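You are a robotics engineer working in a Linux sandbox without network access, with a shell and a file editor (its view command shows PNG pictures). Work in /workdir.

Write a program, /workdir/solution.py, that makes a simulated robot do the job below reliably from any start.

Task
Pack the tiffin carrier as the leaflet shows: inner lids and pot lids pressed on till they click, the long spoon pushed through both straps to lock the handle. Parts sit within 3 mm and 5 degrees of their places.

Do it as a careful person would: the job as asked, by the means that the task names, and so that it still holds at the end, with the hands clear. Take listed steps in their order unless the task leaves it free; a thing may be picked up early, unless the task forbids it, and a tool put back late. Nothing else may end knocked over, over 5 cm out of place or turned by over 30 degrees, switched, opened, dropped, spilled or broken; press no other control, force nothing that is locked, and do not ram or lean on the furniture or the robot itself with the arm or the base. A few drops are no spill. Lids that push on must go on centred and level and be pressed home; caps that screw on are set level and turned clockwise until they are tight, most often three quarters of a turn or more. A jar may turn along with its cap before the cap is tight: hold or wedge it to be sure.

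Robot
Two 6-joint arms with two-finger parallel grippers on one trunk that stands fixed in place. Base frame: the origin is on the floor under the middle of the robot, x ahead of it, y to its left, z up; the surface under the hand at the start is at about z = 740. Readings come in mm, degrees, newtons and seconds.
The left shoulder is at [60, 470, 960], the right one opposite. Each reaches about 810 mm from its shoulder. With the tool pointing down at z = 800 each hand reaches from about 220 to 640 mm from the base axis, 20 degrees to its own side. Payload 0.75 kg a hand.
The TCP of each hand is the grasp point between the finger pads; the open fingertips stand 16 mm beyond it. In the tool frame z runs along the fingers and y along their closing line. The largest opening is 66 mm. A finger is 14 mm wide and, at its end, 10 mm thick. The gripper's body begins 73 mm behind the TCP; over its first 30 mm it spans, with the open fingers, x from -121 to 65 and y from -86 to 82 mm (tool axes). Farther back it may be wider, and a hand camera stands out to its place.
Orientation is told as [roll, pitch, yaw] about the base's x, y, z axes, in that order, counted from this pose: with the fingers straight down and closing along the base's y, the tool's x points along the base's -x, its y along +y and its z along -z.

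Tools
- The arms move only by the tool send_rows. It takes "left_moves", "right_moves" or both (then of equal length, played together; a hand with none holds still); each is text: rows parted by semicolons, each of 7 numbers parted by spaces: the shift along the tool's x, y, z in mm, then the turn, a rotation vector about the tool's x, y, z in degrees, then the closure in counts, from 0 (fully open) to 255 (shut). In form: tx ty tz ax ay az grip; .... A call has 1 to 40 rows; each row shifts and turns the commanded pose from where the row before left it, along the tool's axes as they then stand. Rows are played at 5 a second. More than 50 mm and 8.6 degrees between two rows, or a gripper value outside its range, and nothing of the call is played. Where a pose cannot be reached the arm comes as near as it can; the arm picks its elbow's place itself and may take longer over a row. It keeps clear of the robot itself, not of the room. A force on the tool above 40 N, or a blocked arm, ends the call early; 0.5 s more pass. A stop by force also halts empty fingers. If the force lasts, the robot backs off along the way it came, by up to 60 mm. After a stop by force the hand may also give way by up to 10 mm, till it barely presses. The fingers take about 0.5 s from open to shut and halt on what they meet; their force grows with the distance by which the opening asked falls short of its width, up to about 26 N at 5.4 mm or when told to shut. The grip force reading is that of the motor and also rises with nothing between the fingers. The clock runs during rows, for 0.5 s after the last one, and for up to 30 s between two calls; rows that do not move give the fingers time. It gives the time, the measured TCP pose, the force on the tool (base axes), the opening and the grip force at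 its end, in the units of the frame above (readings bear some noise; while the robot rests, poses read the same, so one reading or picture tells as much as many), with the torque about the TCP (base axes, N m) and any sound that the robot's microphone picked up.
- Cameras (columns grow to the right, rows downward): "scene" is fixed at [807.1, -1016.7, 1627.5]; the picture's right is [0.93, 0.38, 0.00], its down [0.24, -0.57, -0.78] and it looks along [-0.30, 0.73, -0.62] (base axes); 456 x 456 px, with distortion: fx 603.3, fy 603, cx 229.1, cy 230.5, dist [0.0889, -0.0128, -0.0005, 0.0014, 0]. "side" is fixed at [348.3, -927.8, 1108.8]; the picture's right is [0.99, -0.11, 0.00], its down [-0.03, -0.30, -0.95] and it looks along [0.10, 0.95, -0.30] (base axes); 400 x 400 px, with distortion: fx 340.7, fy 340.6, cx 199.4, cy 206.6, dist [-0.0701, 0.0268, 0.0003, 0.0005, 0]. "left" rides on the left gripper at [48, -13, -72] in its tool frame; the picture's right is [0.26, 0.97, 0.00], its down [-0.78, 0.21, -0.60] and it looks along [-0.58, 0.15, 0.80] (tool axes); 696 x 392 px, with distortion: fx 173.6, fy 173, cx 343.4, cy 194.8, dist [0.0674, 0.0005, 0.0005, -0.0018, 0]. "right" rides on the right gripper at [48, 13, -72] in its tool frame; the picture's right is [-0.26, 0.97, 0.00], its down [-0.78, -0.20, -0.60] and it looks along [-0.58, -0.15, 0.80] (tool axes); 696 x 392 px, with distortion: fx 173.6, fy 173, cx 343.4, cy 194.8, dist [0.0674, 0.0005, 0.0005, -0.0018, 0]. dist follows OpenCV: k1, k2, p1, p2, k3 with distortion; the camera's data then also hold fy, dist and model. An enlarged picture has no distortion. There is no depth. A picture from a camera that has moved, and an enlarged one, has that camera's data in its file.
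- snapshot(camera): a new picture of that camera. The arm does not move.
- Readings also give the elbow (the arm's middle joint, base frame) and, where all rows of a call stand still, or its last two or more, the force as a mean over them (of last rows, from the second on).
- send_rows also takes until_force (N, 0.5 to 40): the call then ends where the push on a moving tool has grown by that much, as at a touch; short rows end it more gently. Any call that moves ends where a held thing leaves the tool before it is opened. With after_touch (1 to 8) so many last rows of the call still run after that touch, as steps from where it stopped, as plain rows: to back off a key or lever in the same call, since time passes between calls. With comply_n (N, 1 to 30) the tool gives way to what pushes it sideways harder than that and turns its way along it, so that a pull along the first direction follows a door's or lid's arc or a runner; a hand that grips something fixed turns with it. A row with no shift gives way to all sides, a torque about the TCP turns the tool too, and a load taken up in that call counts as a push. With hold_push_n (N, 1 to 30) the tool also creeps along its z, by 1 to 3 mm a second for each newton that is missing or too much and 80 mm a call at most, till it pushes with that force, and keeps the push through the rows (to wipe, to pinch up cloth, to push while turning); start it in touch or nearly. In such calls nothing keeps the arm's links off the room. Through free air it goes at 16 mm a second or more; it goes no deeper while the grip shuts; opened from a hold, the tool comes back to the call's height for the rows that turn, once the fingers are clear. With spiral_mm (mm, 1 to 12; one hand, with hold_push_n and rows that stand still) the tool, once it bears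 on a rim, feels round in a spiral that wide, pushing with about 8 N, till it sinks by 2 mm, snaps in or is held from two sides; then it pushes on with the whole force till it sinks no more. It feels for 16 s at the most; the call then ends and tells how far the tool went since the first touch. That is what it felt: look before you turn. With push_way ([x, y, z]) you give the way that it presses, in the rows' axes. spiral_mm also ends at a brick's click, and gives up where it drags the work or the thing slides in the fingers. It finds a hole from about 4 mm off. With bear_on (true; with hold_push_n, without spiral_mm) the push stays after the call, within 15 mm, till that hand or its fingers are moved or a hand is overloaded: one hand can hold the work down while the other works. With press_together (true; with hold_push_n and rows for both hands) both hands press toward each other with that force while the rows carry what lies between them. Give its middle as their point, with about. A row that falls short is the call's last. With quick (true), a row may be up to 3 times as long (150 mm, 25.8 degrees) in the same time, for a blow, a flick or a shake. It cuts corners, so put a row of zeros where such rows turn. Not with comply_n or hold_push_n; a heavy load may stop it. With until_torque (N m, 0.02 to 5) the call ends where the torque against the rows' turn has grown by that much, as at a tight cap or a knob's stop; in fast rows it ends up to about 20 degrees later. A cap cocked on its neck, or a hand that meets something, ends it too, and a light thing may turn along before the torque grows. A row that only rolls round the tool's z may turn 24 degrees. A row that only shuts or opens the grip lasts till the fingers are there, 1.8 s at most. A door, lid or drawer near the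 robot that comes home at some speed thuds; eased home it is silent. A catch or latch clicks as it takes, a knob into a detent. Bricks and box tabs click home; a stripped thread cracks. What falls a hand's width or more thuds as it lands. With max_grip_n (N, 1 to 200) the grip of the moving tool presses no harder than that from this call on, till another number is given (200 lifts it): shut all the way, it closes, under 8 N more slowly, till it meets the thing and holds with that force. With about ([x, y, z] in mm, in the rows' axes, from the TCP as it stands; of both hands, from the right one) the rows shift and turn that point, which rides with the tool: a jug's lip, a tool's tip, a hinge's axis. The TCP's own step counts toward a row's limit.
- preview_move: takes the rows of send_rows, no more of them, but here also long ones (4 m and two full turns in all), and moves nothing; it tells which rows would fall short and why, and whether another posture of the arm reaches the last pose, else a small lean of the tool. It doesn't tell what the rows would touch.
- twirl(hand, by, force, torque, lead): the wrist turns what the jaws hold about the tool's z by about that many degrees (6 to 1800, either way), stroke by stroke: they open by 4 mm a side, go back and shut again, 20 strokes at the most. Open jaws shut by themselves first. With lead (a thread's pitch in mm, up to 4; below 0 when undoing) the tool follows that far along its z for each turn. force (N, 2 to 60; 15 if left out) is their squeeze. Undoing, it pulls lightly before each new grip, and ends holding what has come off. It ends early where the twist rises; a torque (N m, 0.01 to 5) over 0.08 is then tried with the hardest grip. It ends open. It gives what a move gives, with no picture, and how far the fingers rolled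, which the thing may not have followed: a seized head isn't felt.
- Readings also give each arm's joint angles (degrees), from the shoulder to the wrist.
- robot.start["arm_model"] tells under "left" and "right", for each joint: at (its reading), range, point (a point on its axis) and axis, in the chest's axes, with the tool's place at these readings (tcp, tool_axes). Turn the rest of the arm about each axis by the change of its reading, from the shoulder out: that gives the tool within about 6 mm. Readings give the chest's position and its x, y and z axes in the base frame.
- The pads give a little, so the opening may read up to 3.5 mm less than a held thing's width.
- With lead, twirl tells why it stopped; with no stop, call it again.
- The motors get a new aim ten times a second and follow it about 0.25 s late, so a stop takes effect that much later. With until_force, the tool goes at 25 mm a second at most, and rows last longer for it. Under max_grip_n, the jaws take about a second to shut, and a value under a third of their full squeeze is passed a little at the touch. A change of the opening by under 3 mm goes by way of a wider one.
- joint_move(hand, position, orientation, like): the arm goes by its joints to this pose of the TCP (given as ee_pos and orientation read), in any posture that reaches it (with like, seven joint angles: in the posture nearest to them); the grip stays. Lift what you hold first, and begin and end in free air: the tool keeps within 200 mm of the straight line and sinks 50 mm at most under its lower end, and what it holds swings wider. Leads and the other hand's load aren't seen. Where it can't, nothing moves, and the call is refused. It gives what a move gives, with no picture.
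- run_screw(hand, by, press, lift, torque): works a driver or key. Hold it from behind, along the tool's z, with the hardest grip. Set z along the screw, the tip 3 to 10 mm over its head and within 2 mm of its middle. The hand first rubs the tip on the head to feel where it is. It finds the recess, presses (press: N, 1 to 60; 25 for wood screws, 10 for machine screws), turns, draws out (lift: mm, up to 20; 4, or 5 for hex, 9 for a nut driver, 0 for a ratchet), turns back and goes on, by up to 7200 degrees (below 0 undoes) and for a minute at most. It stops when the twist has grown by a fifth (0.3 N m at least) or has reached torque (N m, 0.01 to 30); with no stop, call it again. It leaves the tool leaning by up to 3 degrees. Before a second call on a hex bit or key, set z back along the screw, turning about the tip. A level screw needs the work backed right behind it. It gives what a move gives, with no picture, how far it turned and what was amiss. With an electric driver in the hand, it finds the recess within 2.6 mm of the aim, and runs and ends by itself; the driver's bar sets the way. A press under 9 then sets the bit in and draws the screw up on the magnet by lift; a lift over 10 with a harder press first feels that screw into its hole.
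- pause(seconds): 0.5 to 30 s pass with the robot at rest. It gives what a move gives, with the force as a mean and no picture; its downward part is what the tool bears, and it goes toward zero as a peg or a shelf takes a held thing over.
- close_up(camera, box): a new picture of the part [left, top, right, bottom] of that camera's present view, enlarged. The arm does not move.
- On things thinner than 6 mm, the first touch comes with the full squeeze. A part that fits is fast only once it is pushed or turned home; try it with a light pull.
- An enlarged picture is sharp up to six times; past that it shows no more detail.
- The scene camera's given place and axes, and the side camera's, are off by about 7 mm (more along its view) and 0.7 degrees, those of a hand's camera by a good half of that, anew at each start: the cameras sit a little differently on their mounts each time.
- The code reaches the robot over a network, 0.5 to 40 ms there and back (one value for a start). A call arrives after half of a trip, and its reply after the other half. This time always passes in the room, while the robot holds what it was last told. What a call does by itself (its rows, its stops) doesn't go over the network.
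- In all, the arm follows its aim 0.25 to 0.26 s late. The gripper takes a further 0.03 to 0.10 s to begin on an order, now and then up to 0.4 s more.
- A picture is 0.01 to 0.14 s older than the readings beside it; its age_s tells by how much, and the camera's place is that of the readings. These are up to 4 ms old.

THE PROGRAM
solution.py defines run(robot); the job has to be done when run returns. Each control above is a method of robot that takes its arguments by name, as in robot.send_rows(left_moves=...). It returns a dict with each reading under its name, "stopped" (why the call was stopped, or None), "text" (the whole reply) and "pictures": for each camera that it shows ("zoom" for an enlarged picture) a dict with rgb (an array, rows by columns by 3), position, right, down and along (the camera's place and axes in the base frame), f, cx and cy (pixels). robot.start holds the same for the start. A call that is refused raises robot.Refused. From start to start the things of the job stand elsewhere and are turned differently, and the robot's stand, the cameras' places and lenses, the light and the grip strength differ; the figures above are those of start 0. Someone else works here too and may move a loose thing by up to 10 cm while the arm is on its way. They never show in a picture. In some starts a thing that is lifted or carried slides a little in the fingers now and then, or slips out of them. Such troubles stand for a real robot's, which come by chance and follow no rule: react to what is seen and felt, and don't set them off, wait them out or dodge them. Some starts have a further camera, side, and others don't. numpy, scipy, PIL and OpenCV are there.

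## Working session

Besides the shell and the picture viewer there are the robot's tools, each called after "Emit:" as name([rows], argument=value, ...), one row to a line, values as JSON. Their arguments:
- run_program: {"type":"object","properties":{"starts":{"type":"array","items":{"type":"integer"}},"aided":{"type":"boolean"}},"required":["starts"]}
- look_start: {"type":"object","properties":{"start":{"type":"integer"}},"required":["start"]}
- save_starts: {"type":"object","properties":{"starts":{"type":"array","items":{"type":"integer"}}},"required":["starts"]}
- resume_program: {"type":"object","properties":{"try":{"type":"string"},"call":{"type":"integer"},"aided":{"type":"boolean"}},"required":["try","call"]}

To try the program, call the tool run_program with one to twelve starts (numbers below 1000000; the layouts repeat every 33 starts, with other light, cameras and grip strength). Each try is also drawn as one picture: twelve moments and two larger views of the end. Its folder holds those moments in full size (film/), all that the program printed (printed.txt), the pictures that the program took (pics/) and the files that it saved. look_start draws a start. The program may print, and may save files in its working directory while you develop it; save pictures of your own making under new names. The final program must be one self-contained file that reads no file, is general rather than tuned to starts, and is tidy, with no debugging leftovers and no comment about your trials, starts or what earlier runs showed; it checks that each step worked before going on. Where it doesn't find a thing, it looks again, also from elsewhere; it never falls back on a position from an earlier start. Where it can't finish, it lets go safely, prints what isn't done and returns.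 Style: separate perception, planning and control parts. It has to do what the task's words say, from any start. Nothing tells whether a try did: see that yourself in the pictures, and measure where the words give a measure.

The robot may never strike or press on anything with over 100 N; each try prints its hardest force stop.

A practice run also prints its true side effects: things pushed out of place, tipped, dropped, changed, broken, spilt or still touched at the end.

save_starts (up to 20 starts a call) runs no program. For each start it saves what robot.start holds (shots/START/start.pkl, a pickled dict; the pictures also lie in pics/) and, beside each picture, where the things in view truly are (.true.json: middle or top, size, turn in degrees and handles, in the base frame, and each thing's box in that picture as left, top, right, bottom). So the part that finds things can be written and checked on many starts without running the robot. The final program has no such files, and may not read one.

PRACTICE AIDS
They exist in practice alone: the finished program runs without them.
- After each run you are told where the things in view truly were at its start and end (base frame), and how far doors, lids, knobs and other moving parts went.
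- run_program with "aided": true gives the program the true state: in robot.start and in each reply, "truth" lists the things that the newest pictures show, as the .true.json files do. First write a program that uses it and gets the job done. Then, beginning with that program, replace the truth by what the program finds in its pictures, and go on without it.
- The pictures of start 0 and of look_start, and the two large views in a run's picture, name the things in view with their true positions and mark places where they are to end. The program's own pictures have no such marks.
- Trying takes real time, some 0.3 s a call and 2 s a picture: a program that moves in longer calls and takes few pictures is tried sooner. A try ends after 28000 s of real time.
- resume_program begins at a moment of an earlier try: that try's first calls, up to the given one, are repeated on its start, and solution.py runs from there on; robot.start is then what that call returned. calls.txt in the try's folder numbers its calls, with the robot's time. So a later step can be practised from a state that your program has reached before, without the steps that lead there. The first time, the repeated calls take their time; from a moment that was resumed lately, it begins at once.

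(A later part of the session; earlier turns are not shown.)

View /tmp/m.png

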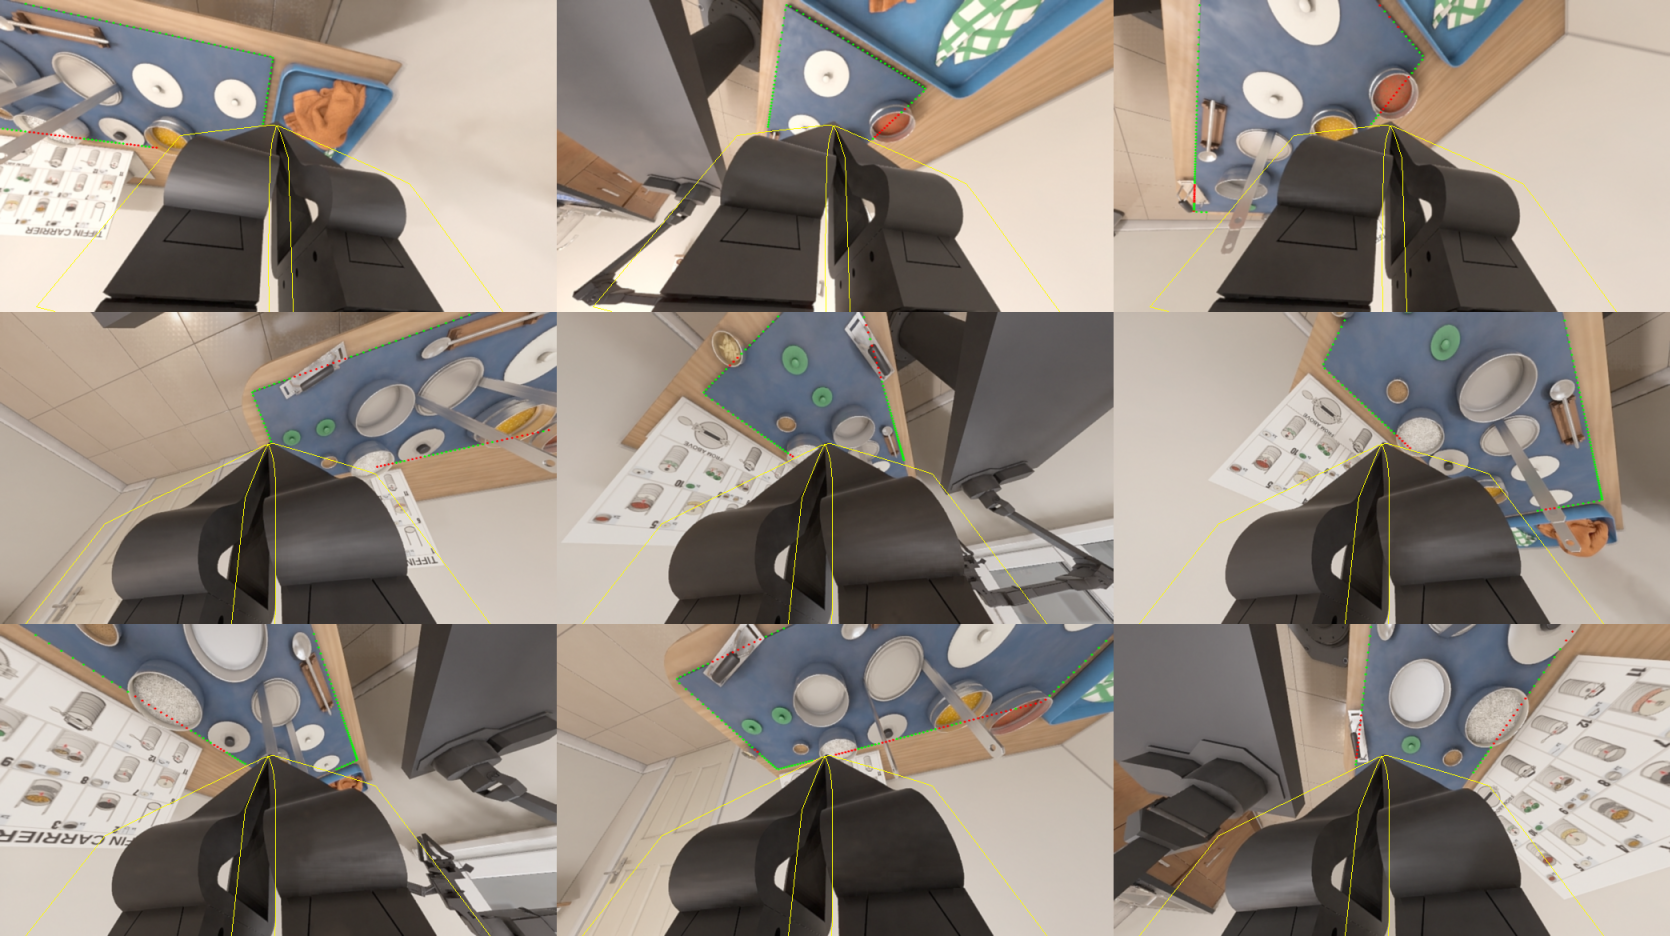

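```bash
cd /workdir && ls -la . src dev runs | head -120
```

```text
.:
total 68
drwxr-xr-x  8 agent agent  4096 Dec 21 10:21 .
drwxr-xr-x 22 root  root   4096 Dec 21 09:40 ..
drwxr-xr-x  2 agent agent  4096 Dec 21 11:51 dev
drwxr-xr-x  2 agent agent  4096 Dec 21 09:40 pics
drwxr-xr-x 34 agent agent  4096 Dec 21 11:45 runs
drwxr-xr-x 35 agent agent  4096 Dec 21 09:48 shots
-rw-r--r--  1 agent agent 32186 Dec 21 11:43 solution.py
drwxr-xr-x  2 agent agent  4096 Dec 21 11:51 src
drwxr-xr-x  3 agent agent  4096 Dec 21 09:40 start0

dev:
total 508
drwxr-xr-x 2 agent agent   4096 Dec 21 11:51 .
drwxr-xr-x 8 agent agent   4096 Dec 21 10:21 ..
-rw-r--r-- 1 agent agent   5895 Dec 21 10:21 c1.py
-rw-r--r-- 1 agent agent   4783 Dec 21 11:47 c2.py
-rw-r--r-- 1 agent agent   4078 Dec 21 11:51 cal1.pkl
-rw-r--r-- 1 agent agent   1003 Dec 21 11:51 cal1.py
-rw-r--r-- 1 agent agent 360441 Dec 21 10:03 calib.pkl
-rw-r--r-- 1 agent agent    645 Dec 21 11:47 data.py
-rw-r--r-- 1 agent agent   1215 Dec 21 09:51 e1.py
-rw-r--r-- 1 agent agent   1134 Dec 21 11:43 e10.py
-rw-r--r-- 1 agent agent   1218 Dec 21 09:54 e2.py
-rw-r--r-- 1 agent agent   1573 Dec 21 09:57 e3.py
-rw-r--r-- 1 agent agent   1767 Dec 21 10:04 e4.py
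-rw-r--r-- 1 agent agent   1530 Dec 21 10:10 e5.py
-rw-r--r-- 1 agent agent   1175 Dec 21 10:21 e6.py
-rw-r--r-- 1 agent agent   4643 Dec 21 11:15 e7.py
-rw-r--r-- 1 agent agent   1317 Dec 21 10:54 e8.py
-rw-r--r-- 1 agent agent   4056 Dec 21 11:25 e9.py
-rw-r--r-- 1 agent agent   2446 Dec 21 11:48 finger.pkl
-rw-r--r-- 1 agent agent   3372 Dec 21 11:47 fingerfit.py
-rw-r--r-- 1 agent agent   5608 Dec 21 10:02 fit0.py
-rw-r--r-- 1 agent agent   1566 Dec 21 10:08 fric.py
-rw-r--r-- 1 agent agent   1353 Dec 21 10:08 fric2.py
-rw-r--r-- 1 agent agent   2308 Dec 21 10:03 kin0.py
-rw-r--r-- 1 agent agent   1276 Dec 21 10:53 lag.py
-rw-r--r-- 1 agent agent    627 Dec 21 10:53 lag2.py
-rw-r--r-- 1 agent agent   1650 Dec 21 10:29 layouts.py
-rw-r--r-- 1 agent agent    604 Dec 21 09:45 mont.py
-rw-r--r-- 1 agent agent   1450 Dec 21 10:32 plan_test.py
-rw-r--r-- 1 agent agent   1989 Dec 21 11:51 pv.py
-rw-r--r-- 1 agent agent   2286 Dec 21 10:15 rect.py
-rw-r--r-- 1 agent agent   1362 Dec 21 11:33 route_test.py
-rw-r--r-- 1 agent agent    691 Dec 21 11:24 stiff.py
-rw-r--r-- 1 agent agent    797 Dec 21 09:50 tab.py
-rw-r--r-- 1 agent agent   1136 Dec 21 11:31 truthworld.py
-rw-r--r-- 1 agent agent   2535 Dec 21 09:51 xlib.py

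runs:
total 136
drwxr-xr-x 34 agent agent 4096 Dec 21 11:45 .
drwxr-xr-x  8 agent agent 4096 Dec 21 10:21 ..
drwxr-xr-x  4 agent agent 4096 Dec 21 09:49 003_start8
drwxr-xr-x  4 agent agent 4096 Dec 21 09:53 004_start0
drwxr-xr-x  4 agent agent 4096 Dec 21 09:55 005_start0
drwxr-xr-x  4 agent agent 4096 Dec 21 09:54 005_start23
drwxr-xr-x  4 agent agent 4096 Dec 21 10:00 006_start0
drwxr-xr-x  4 agent agent 4096 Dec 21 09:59 006_start17
drwxr-xr-x  4 agent agent 4096 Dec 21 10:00 006_start6
drwxr-xr-x  4 agent agent 4096 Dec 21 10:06 007_start0
drwxr-xr-x  4 agent agent 4096 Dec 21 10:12 008_start0
drwxr-xr-x  4 agent agent 4096 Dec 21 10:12 008_start6
drwxr-xr-x  4 agent agent 4096 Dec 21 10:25 009_start0
drwxr-xr-x  4 agent agent 4096 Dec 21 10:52 010_start0
drwxr-xr-x  4 agent agent 4096 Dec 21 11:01 011_start0
drwxr-xr-x  4 agent agent 4096 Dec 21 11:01 011_start17
drwxr-xr-x  4 agent agent 4096 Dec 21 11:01 011_start6
drwxr-xr-x  4 agent agent 4096 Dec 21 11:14 012_start0
drwxr-xr-x  4 agent agent 4096 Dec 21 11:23 013_start0
drwxr-xr-x  4 agent agent 4096 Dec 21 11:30 014_start0
drwxr-xr-x  4 agent agent 4096 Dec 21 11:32 015_start0
drwxr-xr-x  4 agent agent 4096 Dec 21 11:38 016_start0
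drwxr-xr-x  4 agent agent 4096 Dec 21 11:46 017_start0
drwxr-xr-x  4 agent agent 4096 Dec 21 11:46 017_start1
drwxr-xr-x  4 agent agent 4096 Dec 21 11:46 017_start10
drwxr-xr-x  4 agent agent 4096 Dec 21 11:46 017_start12
drwxr-xr-x  4 agent agent 4096 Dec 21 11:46 017_start16
drwxr-xr-x  4 agent agent 4096 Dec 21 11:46 017_start19
drwxr-xr-x  4 agent agent 4096 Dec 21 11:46 017_start22
drwxr-xr-x  4 agent agent 4096 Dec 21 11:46 017_start23
drwxr-xr-x  4 agent agent 4096 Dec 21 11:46 017_start26
drwxr-xr-x  4 agent agent 4096 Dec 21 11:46 017_start27
drwxr-xr-x  4 agent agent 4096 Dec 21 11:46 017_start31
drwxr-xr-x  4 agent agent 4096 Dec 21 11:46 017_start5

src:
total 52
drwxr-xr-x 2 agent agent  4096 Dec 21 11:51 .
drwxr-xr-x 8 agent agent  4096 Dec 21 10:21 ..
-rw-r--r-- 1 agent agent  6470 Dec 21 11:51 a_geometry.py
-rw-r--r-- 1 agent agent 10811 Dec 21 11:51 b_things.py
-rw-r--r-- 1 agent agent 12113 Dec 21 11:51 c_perception.py
-rw-r--r-- 1 agent agent 10874 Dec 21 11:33 d_planning.py
```

```bash
cd /workdir && cat src/a_geometry.py src/b_things.py
```

```text
"""Pack the tiffin carrier in the order that its leaflet shows.

The file has five parts: geometry, the models of the things, perception (poses from the hand
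cameras), planning (grasps and clear paths), and control (the arms and the job itself).
Lengths are in mm and angles in radians unless a name says degrees; poses are 4 x 4 matrices.
"""
import itertools
from dataclasses import dataclass, field
from functools import lru_cache

import cv2
import numpy as np
from numpy import degrees as deg, radians as rad
from numpy.linalg import norm
from scipy.optimize import least_squares
from scipy.spatial import ConvexHull
from scipy.spatial.transform import Rotation


# ======================================================================================
# Geometry and arm kinematics
# ======================================================================================

def pose(rotation=np.eye(3), place=(0, 0, 0)):
    T = np.eye(4)
    T[:3, :3], T[:3, 3] = rotation, place
    return T


def shift(x=0.0, y=0.0, z=0.0):
    return pose(place=(x, y, z))


def turn(axis, angle):
    """Turn(s) about the axis 'x', 'y' or 'z'; the angle may be an array."""
    i, j = {"x": (1, 2), "y": (2, 0), "z": (0, 1)}[axis]
    T = np.tile(np.eye(4), np.shape(angle) + (1, 1))
    T[..., i, i] = T[..., j, j] = np.cos(angle)
    T[..., j, i] = np.sin(angle)
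    T[..., i, j] = -np.sin(angle)
    return T


def twist(step):
    """The pose of a shift step[:3] with a rotation vector step[3:]."""
    return pose(cv2.Rodrigues(np.array(step[3:], float))[0], step[:3])


def untwist(T):
    return np.r_[T[:3, 3], Rotation.from_matrix(T[:3, :3]).as_rotvec()]


def inv(T):
    return pose(T[:3, :3].T, -T[:3, :3].T @ T[:3, 3])


def apply(T, points):
    return np.asarray(points) @ T[:3, :3].T + T[:3, 3]


def unit(v):
    return v / (norm(v, axis=-1, keepdims=True) + 1e-12)


def wrap(angle):
    return (angle + np.pi) % (2 * np.pi) - np.pi


def yaw_of(T):
    return np.arctan2(T[1, 0], T[0, 0])


def lean_of(T):
    """The angle between a pose's z and the vertical."""
    return np.arccos(np.clip(T[2, 2], -1, 1))


def upright(T):
    return shift(*T[:3, 3]) @ turn("z", yaw_of(T))


def at(T, place):
    """The pose T with its origin put at another place."""
    return pose(T[:3, :3], place)


DOWN = np.diag([-1.0, 1.0, -1.0, 1.0])
SHOULDER = {"left": np.array([60.0, 470.0, 960.0]), "right": np.array([60.0, -470.0, 960.0])}
UPPER_ARM, UPPER_ARM_BEND, FOREARM, HAND = np.hypot(300, 60), np.arctan2(60, 300), 300.0, 200.0
FINGERTIP = 16.0


def tool(heading, tilt, lean=0.0):
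    """A tool pointing down, tilted ahead about its closing line and leaned sideways."""
    return turn("z", heading) @ turn("x", lean) @ turn("y", -tilt) @ DOWN


def elbow_of(side, q):
    q = np.asarray(q)
    upper = turn("z", q[..., 0]) @ turn("y", q[..., 1] + UPPER_ARM_BEND)
    return SHOULDER[side] + UPPER_ARM * upper[..., :3, 2]


def forward(side, q):
    """Tool pose(s) of joint angles."""
    q = np.asarray(q)
    forearm = turn("z", q[..., 0]) @ turn("y", q[..., 1] + q[..., 2])
    T = forearm @ turn("z", q[..., 3]) @ turn("y", q[..., 4]) @ turn("z", q[..., 5])
    T[..., :3, 3] = elbow_of(side, q) + FOREARM * forearm[..., :3, 2] + HAND * T[..., :3, 2]
    return T


def wrist_of(T):
    return T[..., :3, 3] - HAND * T[..., :3, 2]


def inverse(side, T):
    """Joint angles (elbow up) of tool pose(s); the arm stretches towards what is too far."""
    w = wrist_of(T) - SHOULDER[side]
    d = norm(w, axis=-1)
    raised = np.arccos(np.clip((UPPER_ARM**2 + d**2 - FOREARM**2) / (2 * UPPER_ARM * d), -1, 1))
    bent = np.arccos(np.clip((d**2 - UPPER_ARM**2 - FOREARM**2) / (2 * UPPER_ARM * FOREARM), -1, 1))
    q0 = np.arctan2(w[..., 1], w[..., 0])
    q1 = np.arctan2(np.hypot(w[..., 0], w[..., 1]), w[..., 2]) - raised - UPPER_ARM_BEND
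    q2 = bent + UPPER_ARM_BEND
    M = np.swapaxes(turn("z", q0) @ turn("y", q1 + q2), -1, -2) @ T
    return np.stack([q0, q1, q2, np.arctan2(M[..., 1, 2], M[..., 0, 2]),
                     np.arccos(np.clip(M[..., 2, 2], -1, 1)),
                     np.arctan2(M[..., 2, 1], -M[..., 2, 0])], -1)


def blend(A, B, fractions):
    """Poses on the straight way from A to B."""
    f = np.asarray(fractions, float)[:, None]
    w = Rotation.from_matrix(B[:3, :3] @ A[:3, :3].T).as_rotvec()
    T = np.tile(np.eye(4), (len(f), 1, 1))
    T[:, :3, :3] = Rotation.from_rotvec(f * w).as_matrix() @ A[:3, :3]
    T[:, :3, 3] = A[:3, 3] + f * (B[:3, 3] - A[:3, 3])
    return T


def separation(A, B):
    """Distance and angle between two poses."""
    cosine = (np.trace(A[:3, :3].T @ B[:3, :3]) - 1) / 2
    return norm(A[:3, 3] - B[:3, 3]), np.arccos(np.clip(cosine, -1, 1))


def densify(poses, step, angle):
    """The poses with others between them, no more than step and angle apart."""
    out = [poses[0][None]]
    for A, B in zip(poses[:-1], poses[1:]):
        d, a = separation(A, B)
        n = int(max(1, np.ceil(d / step), np.ceil(a / angle)))
        out.append(blend(A, B, np.arange(1, n + 1) / n))
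    return np.concatenate(out)


def ring(radius, z, count):
    a = (np.arange(count) + 0.5) * 2 * np.pi / count
    return np.stack([radius * np.cos(a), radius * np.sin(a), np.full(count, float(z))], 1)


def box(xs, ys, zs):
    return np.array(list(itertools.product(xs, ys, zs)), float)


class Hull:
    """A convex body; a hollow one can be looked into from above."""

    def __init__(self, corners, hollow=False):
        hull = ConvexHull(np.asarray(corners, float))
        self.corners = hull.points[hull.vertices]
        self.planes = np.unique(hull.equations.round(4), axis=0).astype(np.float32)
        self.hollow = hollow

    def distance(self, points):
        """A lower bound of the points' distances; below zero inside."""
        return (points @ self.planes[:, :3].T + self.planes[:, 3]).max(-1)

    def hides(self, eye, points, swell=0.0):
        """Which points have the body, swollen by so many mm, between them and the eye."""
        at_eye = self.planes[:, :3] @ eye + self.planes[:, 3] - swell
        rate = (points - eye) @ self.planes[:, :3].T + 1e-9
        entries = np.where(rate < 0, -at_eye / rate, 0)
        leave = np.where(rate > 0, -at_eye / rate, 1).min(1)
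        crossed = np.maximum(entries.max(1), 0) < np.minimum(leave, 1)
        if self.hollow:
            crossed &= (self.planes[entries.argmax(1), 2] < 0.99) | (leave < 1)
        return crossed


# ======================================================================================
# The things: sizes, bodies and grasps
# ======================================================================================
# A round thing has its origin under its middle. The frame's, the handle's and the spoon's x
# runs along the line through the two straps, towards the spoon's bowl.

BOARD_TOP, TABLE_TOP = 750.0, 740.0
BOARD_HALF = np.array([430.0, 175.0])
STRAP_AT, STRAP_HALF, STRAP_TOP, STRAP_HOLE = 61.5, 9.0, 250.0, 236.0
FRAME_FLOOR, TIER_PITCH, TIER_HEIGHT, TIER_FLOOR, TIER_LEDGE = 4.0, 49.0, 54.0, 5.0, 31.0
POT_AT, POT_HEIGHT, POT_PLUG = 26.7, 25.0, 3.0
LID_PLUG, LID_HEIGHT = 4.0, 28.0
HANDLE_GRIP = 46.0
SPOON_TIP, SPOON_BOWL, SPOON_HOME = -100.0, 78.0, 22.0


def lathe(profile, spacing=7.0):
    """Points on the surface that a profile of (radius, z) sweeps about z."""
    points = []
    for a, b in zip(np.array(profile[:-1], float), np.array(profile[1:], float)):
        for f in np.linspace(0, 1, int(norm(b - a) / (1.6 * spacing)) + 2):
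            r, z = a + f * (b - a)
            points.append(ring(r, z, int(2 * np.pi * r / spacing) + 4))
    return np.unique(np.concatenate(points).round(2), axis=0)


def span(a, b, spacing=6.0):
    return np.linspace(a, b, int(abs(b - a) / spacing) + 2)


def rings(*levels, count=20):
    """Points on circles of (radius, z)."""
    return np.concatenate([ring(r, z, count) for r, z in levels])


def rod(*levels):
    """Points on circles of (radius, x) about the x axis."""
    return rings(*levels, count=16)[:, [2, 0, 1]]


# An edge is a row of 10: a point, the normals of the two faces that meet there, and how it looks.
ANY, BEAD, DARK, GREEN, BLUE = range(5)


def outline(corners, look=ANY, spacing=3.5):
    """The edges of a convex body; those that make its silhouette are chosen when it is seen."""
    hull, rows = ConvexHull(corners), []
    normals = hull.equations[:, :3]
    for face, k in itertools.product(range(len(normals)), range(3)):
        other = hull.neighbors[face, k]
        if other > face and normals[face] @ normals[other] < 0.9999:
            a, b = hull.points[np.delete(hull.simplices[face], k)]
            count = max(1, round(norm(b - a) / spacing))
            rows += [np.r_[a + (i + 0.5) / count * (b - a), normals[face], normals[other], look] for i in range(count)]
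    return np.array(rows)


def bead(radius, z, count):
    """A rolled rim, which shows as a bright line from every side."""
    up, out = np.array([0, 0, 1]), ring(0.01, 0, count)
    return np.c_[ring(radius, z, count), out + up, out - up, np.full(count, BEAD)]


@dataclass(eq=False)
class Grasp:
    """The tool's pose in the thing's axes, and the openings before, in and after the hold."""
    pose: np.ndarray
    open_to: float
    width: float
    free_at: float
    cost: float = 0.0


def fingertips_at(place, tilt, heading=0.0, lean=0.0):
    """The tool pose whose fingertips' lowest corner is level with the place."""
    return shift(*place) @ shift(z=6 * abs(np.sin(tilt))) @ tool(heading, tilt, lean) @ shift(z=-FINGERTIP)


TILTS = rad([-30, -15, 0, 10, 20, 30, 40, 50, 58])


def tilt_cost(tilt):
    return 2.5 * tilt**2 - 3.0 * min(tilt, 0)


def rim_grasps(radius, z, open_to, free_at):
    return [Grasp(fingertips_at((radius, 0, z), tilt, heading), open_to, 3.0, free_at, tilt_cost(tilt))
            for tilt in TILTS for heading in rad([90, -90])]


def middle_grasps(z, width, open_to, free_at, reach=5.0):
    """Grasps across a round thing's axis, which crosses the pads `reach` behind their tips."""
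    return [Grasp(shift(x=reach * np.sin(tilt)) @ fingertips_at((0, 0, z), tilt), open_to, width, free_at,
                  tilt_cost(tilt)) for tilt in TILTS]


def bar_grasps(place, width, open_to, free_at, leans):
    return [Grasp(shift(*place) @ tool(np.pi, tilt, lean) @ shift(z=-6), open_to, width, free_at,
                  tilt_cost(tilt) + 6 * lean**2)
            for tilt in rad([-30, -15, 0, 10, 20, 30, 40, 50, 60]) for lean in rad(leans)]


@dataclass(eq=False)
class Shape:
    """`turns` is the number of turns about z under which it looks the same (0: all)."""
    cloud: np.ndarray
    hulls: list
    edges: np.ndarray
    height: float
    radius: float
    grasps: list = field(default_factory=list)
    turns: int = 0

    def symmetries(self):
        count = self.turns or 24
        return turn("z", np.arange(count) * 2 * np.pi / count)


def tier_shape():
    return Shape(lathe([(54, 0), (58, 5), (58, 54)]), [Hull(rings((54, 0), (58.5, 5), (58.5, 54)), hollow=True)],
                 bead(57.5, 53, 96), TIER_HEIGHT, 58.5, rim_grasps(57.0, 40.0, 22, 14))


def pot_shape():
    return Shape(lathe([(22.2, 0), (24.5, 25)], 5), [Hull(rings((22.2, 0), (24.5, 25)), hollow=True)],
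                 bead(23.5, 24.2, 64), POT_HEIGHT, 24.5, rim_grasps(23.0, 15.0, 16, 9))


def lid_shape(radius, rim, dome_top, knob, top, look, knob_look=None):
    """A lid whose rim spans the heights `rim`, with a knob on its dome."""
    cloud = lathe([(radius, 0), (radius, rim[1]), (knob, dome_top), (knob, top), (0, top)])
    hulls = [Hull(rings((radius, rim[0]), (radius, rim[1]), (knob, dome_top))), Hull(rings((knob, dome_top), (knob, top)))]
    edges = outline(rings((radius, rim[0]), (radius, rim[1]), count=64), look, 6)
    if knob_look is not None:
        edges = np.r_[edges, outline(rings((knob, dome_top), (knob, top), count=32), knob_look)]
    return Shape(cloud, hulls, edges, top, radius, middle_grasps(dome_top + 2.5, 2 * knob, 2 * knob + 20, 2 * knob + 10))


def frame_shape():
    sides = [x + np.array([-1.5, 1.5]) for x in (-STRAP_AT, STRAP_AT)]
    straps = [np.r_[box(xs, [-9, 9], [0, STRAP_TOP - 5.5]), box(xs, [-5, 5], [STRAP_TOP])] for xs in sides]
    cloud = np.concatenate([box(xs, [-9, 0, 9], span(7, STRAP_TOP)) for xs in sides] + [lathe([(61, 3), (58, 7)])])
    edges = np.concatenate([outline(strap, spacing=6) for strap in straps] + [outline(rings((61, 0), (61, 3), count=64), spacing=6)])
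    return Shape(cloud, [Hull(strap) for strap in straps], edges, STRAP_TOP, 63, turns=2)


def handle_shape():
    plate, grip = box([-71, 71], [-16, 16], [0, 3]), rod((8, -33), (8, 33)) + [0, 0, HANDLE_GRIP]
    cloud = np.concatenate([box(span(-71, 71), [-16, 0, 16], [3]), box([-46, 46], [-13, 13], span(3, 36)),
                            box(span(-38, 38), [-7, 7], [40, 53])])
    return Shape(cloud, [Hull(plate), Hull(grip)], np.r_[outline(plate), outline(grip, DARK, 2.5)], 54, 73,
                 bar_grasps((0, 0, HANDLE_GRIP), 16, 40, 28, [-30, -15, 0, 15, 30]), turns=2)


def spoon_shape():
    shaft = rod((1, SPOON_TIP), (3, SPOON_TIP + 7), (3, 56))
    bowl = np.r_[ring(1, 0, 32) * [22, 15, 0] + [SPOON_BOWL, 0, 0], [[SPOON_BOWL, 0, -6]]]
    cloud = np.concatenate([box(span(SPOON_TIP, 56), [-3, 3], [3]), bowl])
    return Shape(cloud, [Hull(shaft), Hull(bowl)], np.r_[outline(shaft), outline(bowl)], 6, 100,
                 bar_grasps((SPOON_BOWL, 0, 0), 30, 50, 42, [0]), turns=1)


def rest_shape():
    base = box([-66, 66], [-17, 17], [0, 4])
    cloud = np.concatenate([box(span(-66, 66), [-17, 0, 17], [4]), box([-64, -56, 56, 64], span(-15, 15), [20])])
    return Shape(cloud, [Hull(base)], outline(base), 20, 68, turns=2)


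def board_shape():
    slab = box(*(np.outer(BOARD_HALF, [-1, 1])), [TABLE_TOP - BOARD_TOP, 0])
    return Shape(slab, [], outline(slab, BLUE, 12), 0, 0, turns=2)


SHAPES = {
    "frame": frame_shape(), "tier": tier_shape(), "pot": pot_shape(), "handle": handle_shape(),
    "inner lid": lid_shape(53.5, (0, 2), 2, 8, 17, ANY), "pot lid": lid_shape(24.5, (3, 6), 6, 7, 20, GREEN),
    "carrier lid": lid_shape(58, (4, 6.5), 13.5, 14, LID_HEIGHT, ANY, DARK),
    "spoon": spoon_shape(), "rest": rest_shape(), "board": board_shape(),
}


@dataclass(eq=False)
class Thing:
    name: str
    kind: str
    pose: np.ndarray
    packed: bool = False

    @property
    def shape(self):
        return SHAPES[self.kind]

    @property
    def place(self):
        return self.pose[:3, 3]

    def cloud(self):
        return apply(self.pose, self.shape.cloud)


@dataclass
class Step:
    """One step of the leaflet: a thing and its seat in the frame's axes."""
    name: str
    kind: str
    seat: np.ndarray
    clicks: bool = False


def leaflet():
    rice, dal, rasam, empty = FRAME_FLOOR + TIER_PITCH * np.arange(4)
    pots = empty + TIER_FLOOR
    pot_lids = pots + POT_HEIGHT - POT_PLUG
    lid = empty + TIER_HEIGHT - LID_PLUG
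    return [
        Step("rice tier", "tier", shift(z=rice)),
        Step("dal tier", "tier", shift(z=dal)),
        Step("dal tier's inner lid", "inner lid", shift(z=dal + TIER_LEDGE), clicks=True),
        Step("rasam tier", "tier", shift(z=rasam)),
        Step("rasam tier's inner lid", "inner lid", shift(z=rasam + TIER_LEDGE), clicks=True),
        Step("empty tier", "tier", shift(z=empty)),
        Step("cashew pot", "pot", shift(POT_AT, 0, pots)),
        Step("spice pot", "pot", shift(-POT_AT, 0, pots)),
        Step("cashew pot's lid", "pot lid", shift(POT_AT, 0, pot_lids), clicks=True),
        Step("spice pot's lid", "pot lid", shift(-POT_AT, 0, pot_lids), clicks=True),
        Step("carrier lid", "carrier lid", shift(z=lid)),
        Step("handle", "handle", shift(z=lid + LID_HEIGHT)),
        Step("spoon", "spoon", shift(SPOON_HOME, 0, STRAP_HOLE)),
    ]


@lru_cache(maxsize=None)
def finger_hulls(opening):
    """The two fingers, in the tool's axes."""
    levels = [(FINGERTIP, 6, 0, 3), (0, 11, 0, 10), (-30, 22, 3, 21), (-50, 30, 5, 27), (-73, 26, 5, 28)]
    corners = np.concatenate([box([-w, w], [opening / 2 + a, opening / 2 + b], [z]) for z, w, a, b in levels])
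    return [Hull(corners), Hull(corners * [1, -1, 1])]


FINGER_RIDGE = np.array([5.3, 0.22, 0.0, 0.41])


def finger_edges(opening):
    """The straight outer edge of each fingertip that faces the hand's camera."""
    back = span(2, 26, 1.5)
    x0, dx, y0, dy = FINGER_RIDGE
    along = unit(np.array([dx, dy, -1]))
    across = unit(np.cross(along, [0, 1, 0]))
    outward = np.cross(across, along)
    points = np.c_[x0 + dx * back, opening / 2 + y0 + dy * back, FINGERTIP - back]
    one = np.c_[points, np.tile(np.r_[0.01 * outward + across, 0.01 * outward - across, ANY], (len(back), 1))]
    return np.r_[one, one * [1, -1, 1, 1, -1, 1, 1, -1, 1, 1]]


@lru_cache(maxsize=None)
def body_hulls(side):
    """The gripper's rail, motor and two cameras, in the tool's axes."""
    camera_y = 13 if side == "right" else -13
    return [Hull(box([-36, 30], [-79, 79], [-100, -73])), Hull(box([-40, 24], [-30, 30], [-200, -100])),
            Hull(box([-120, -38], [-27, 27], [-146, -97])),
            Hull(box([20, 66], [camera_y - 15, camera_y + 15], [-98, -70]))]
```

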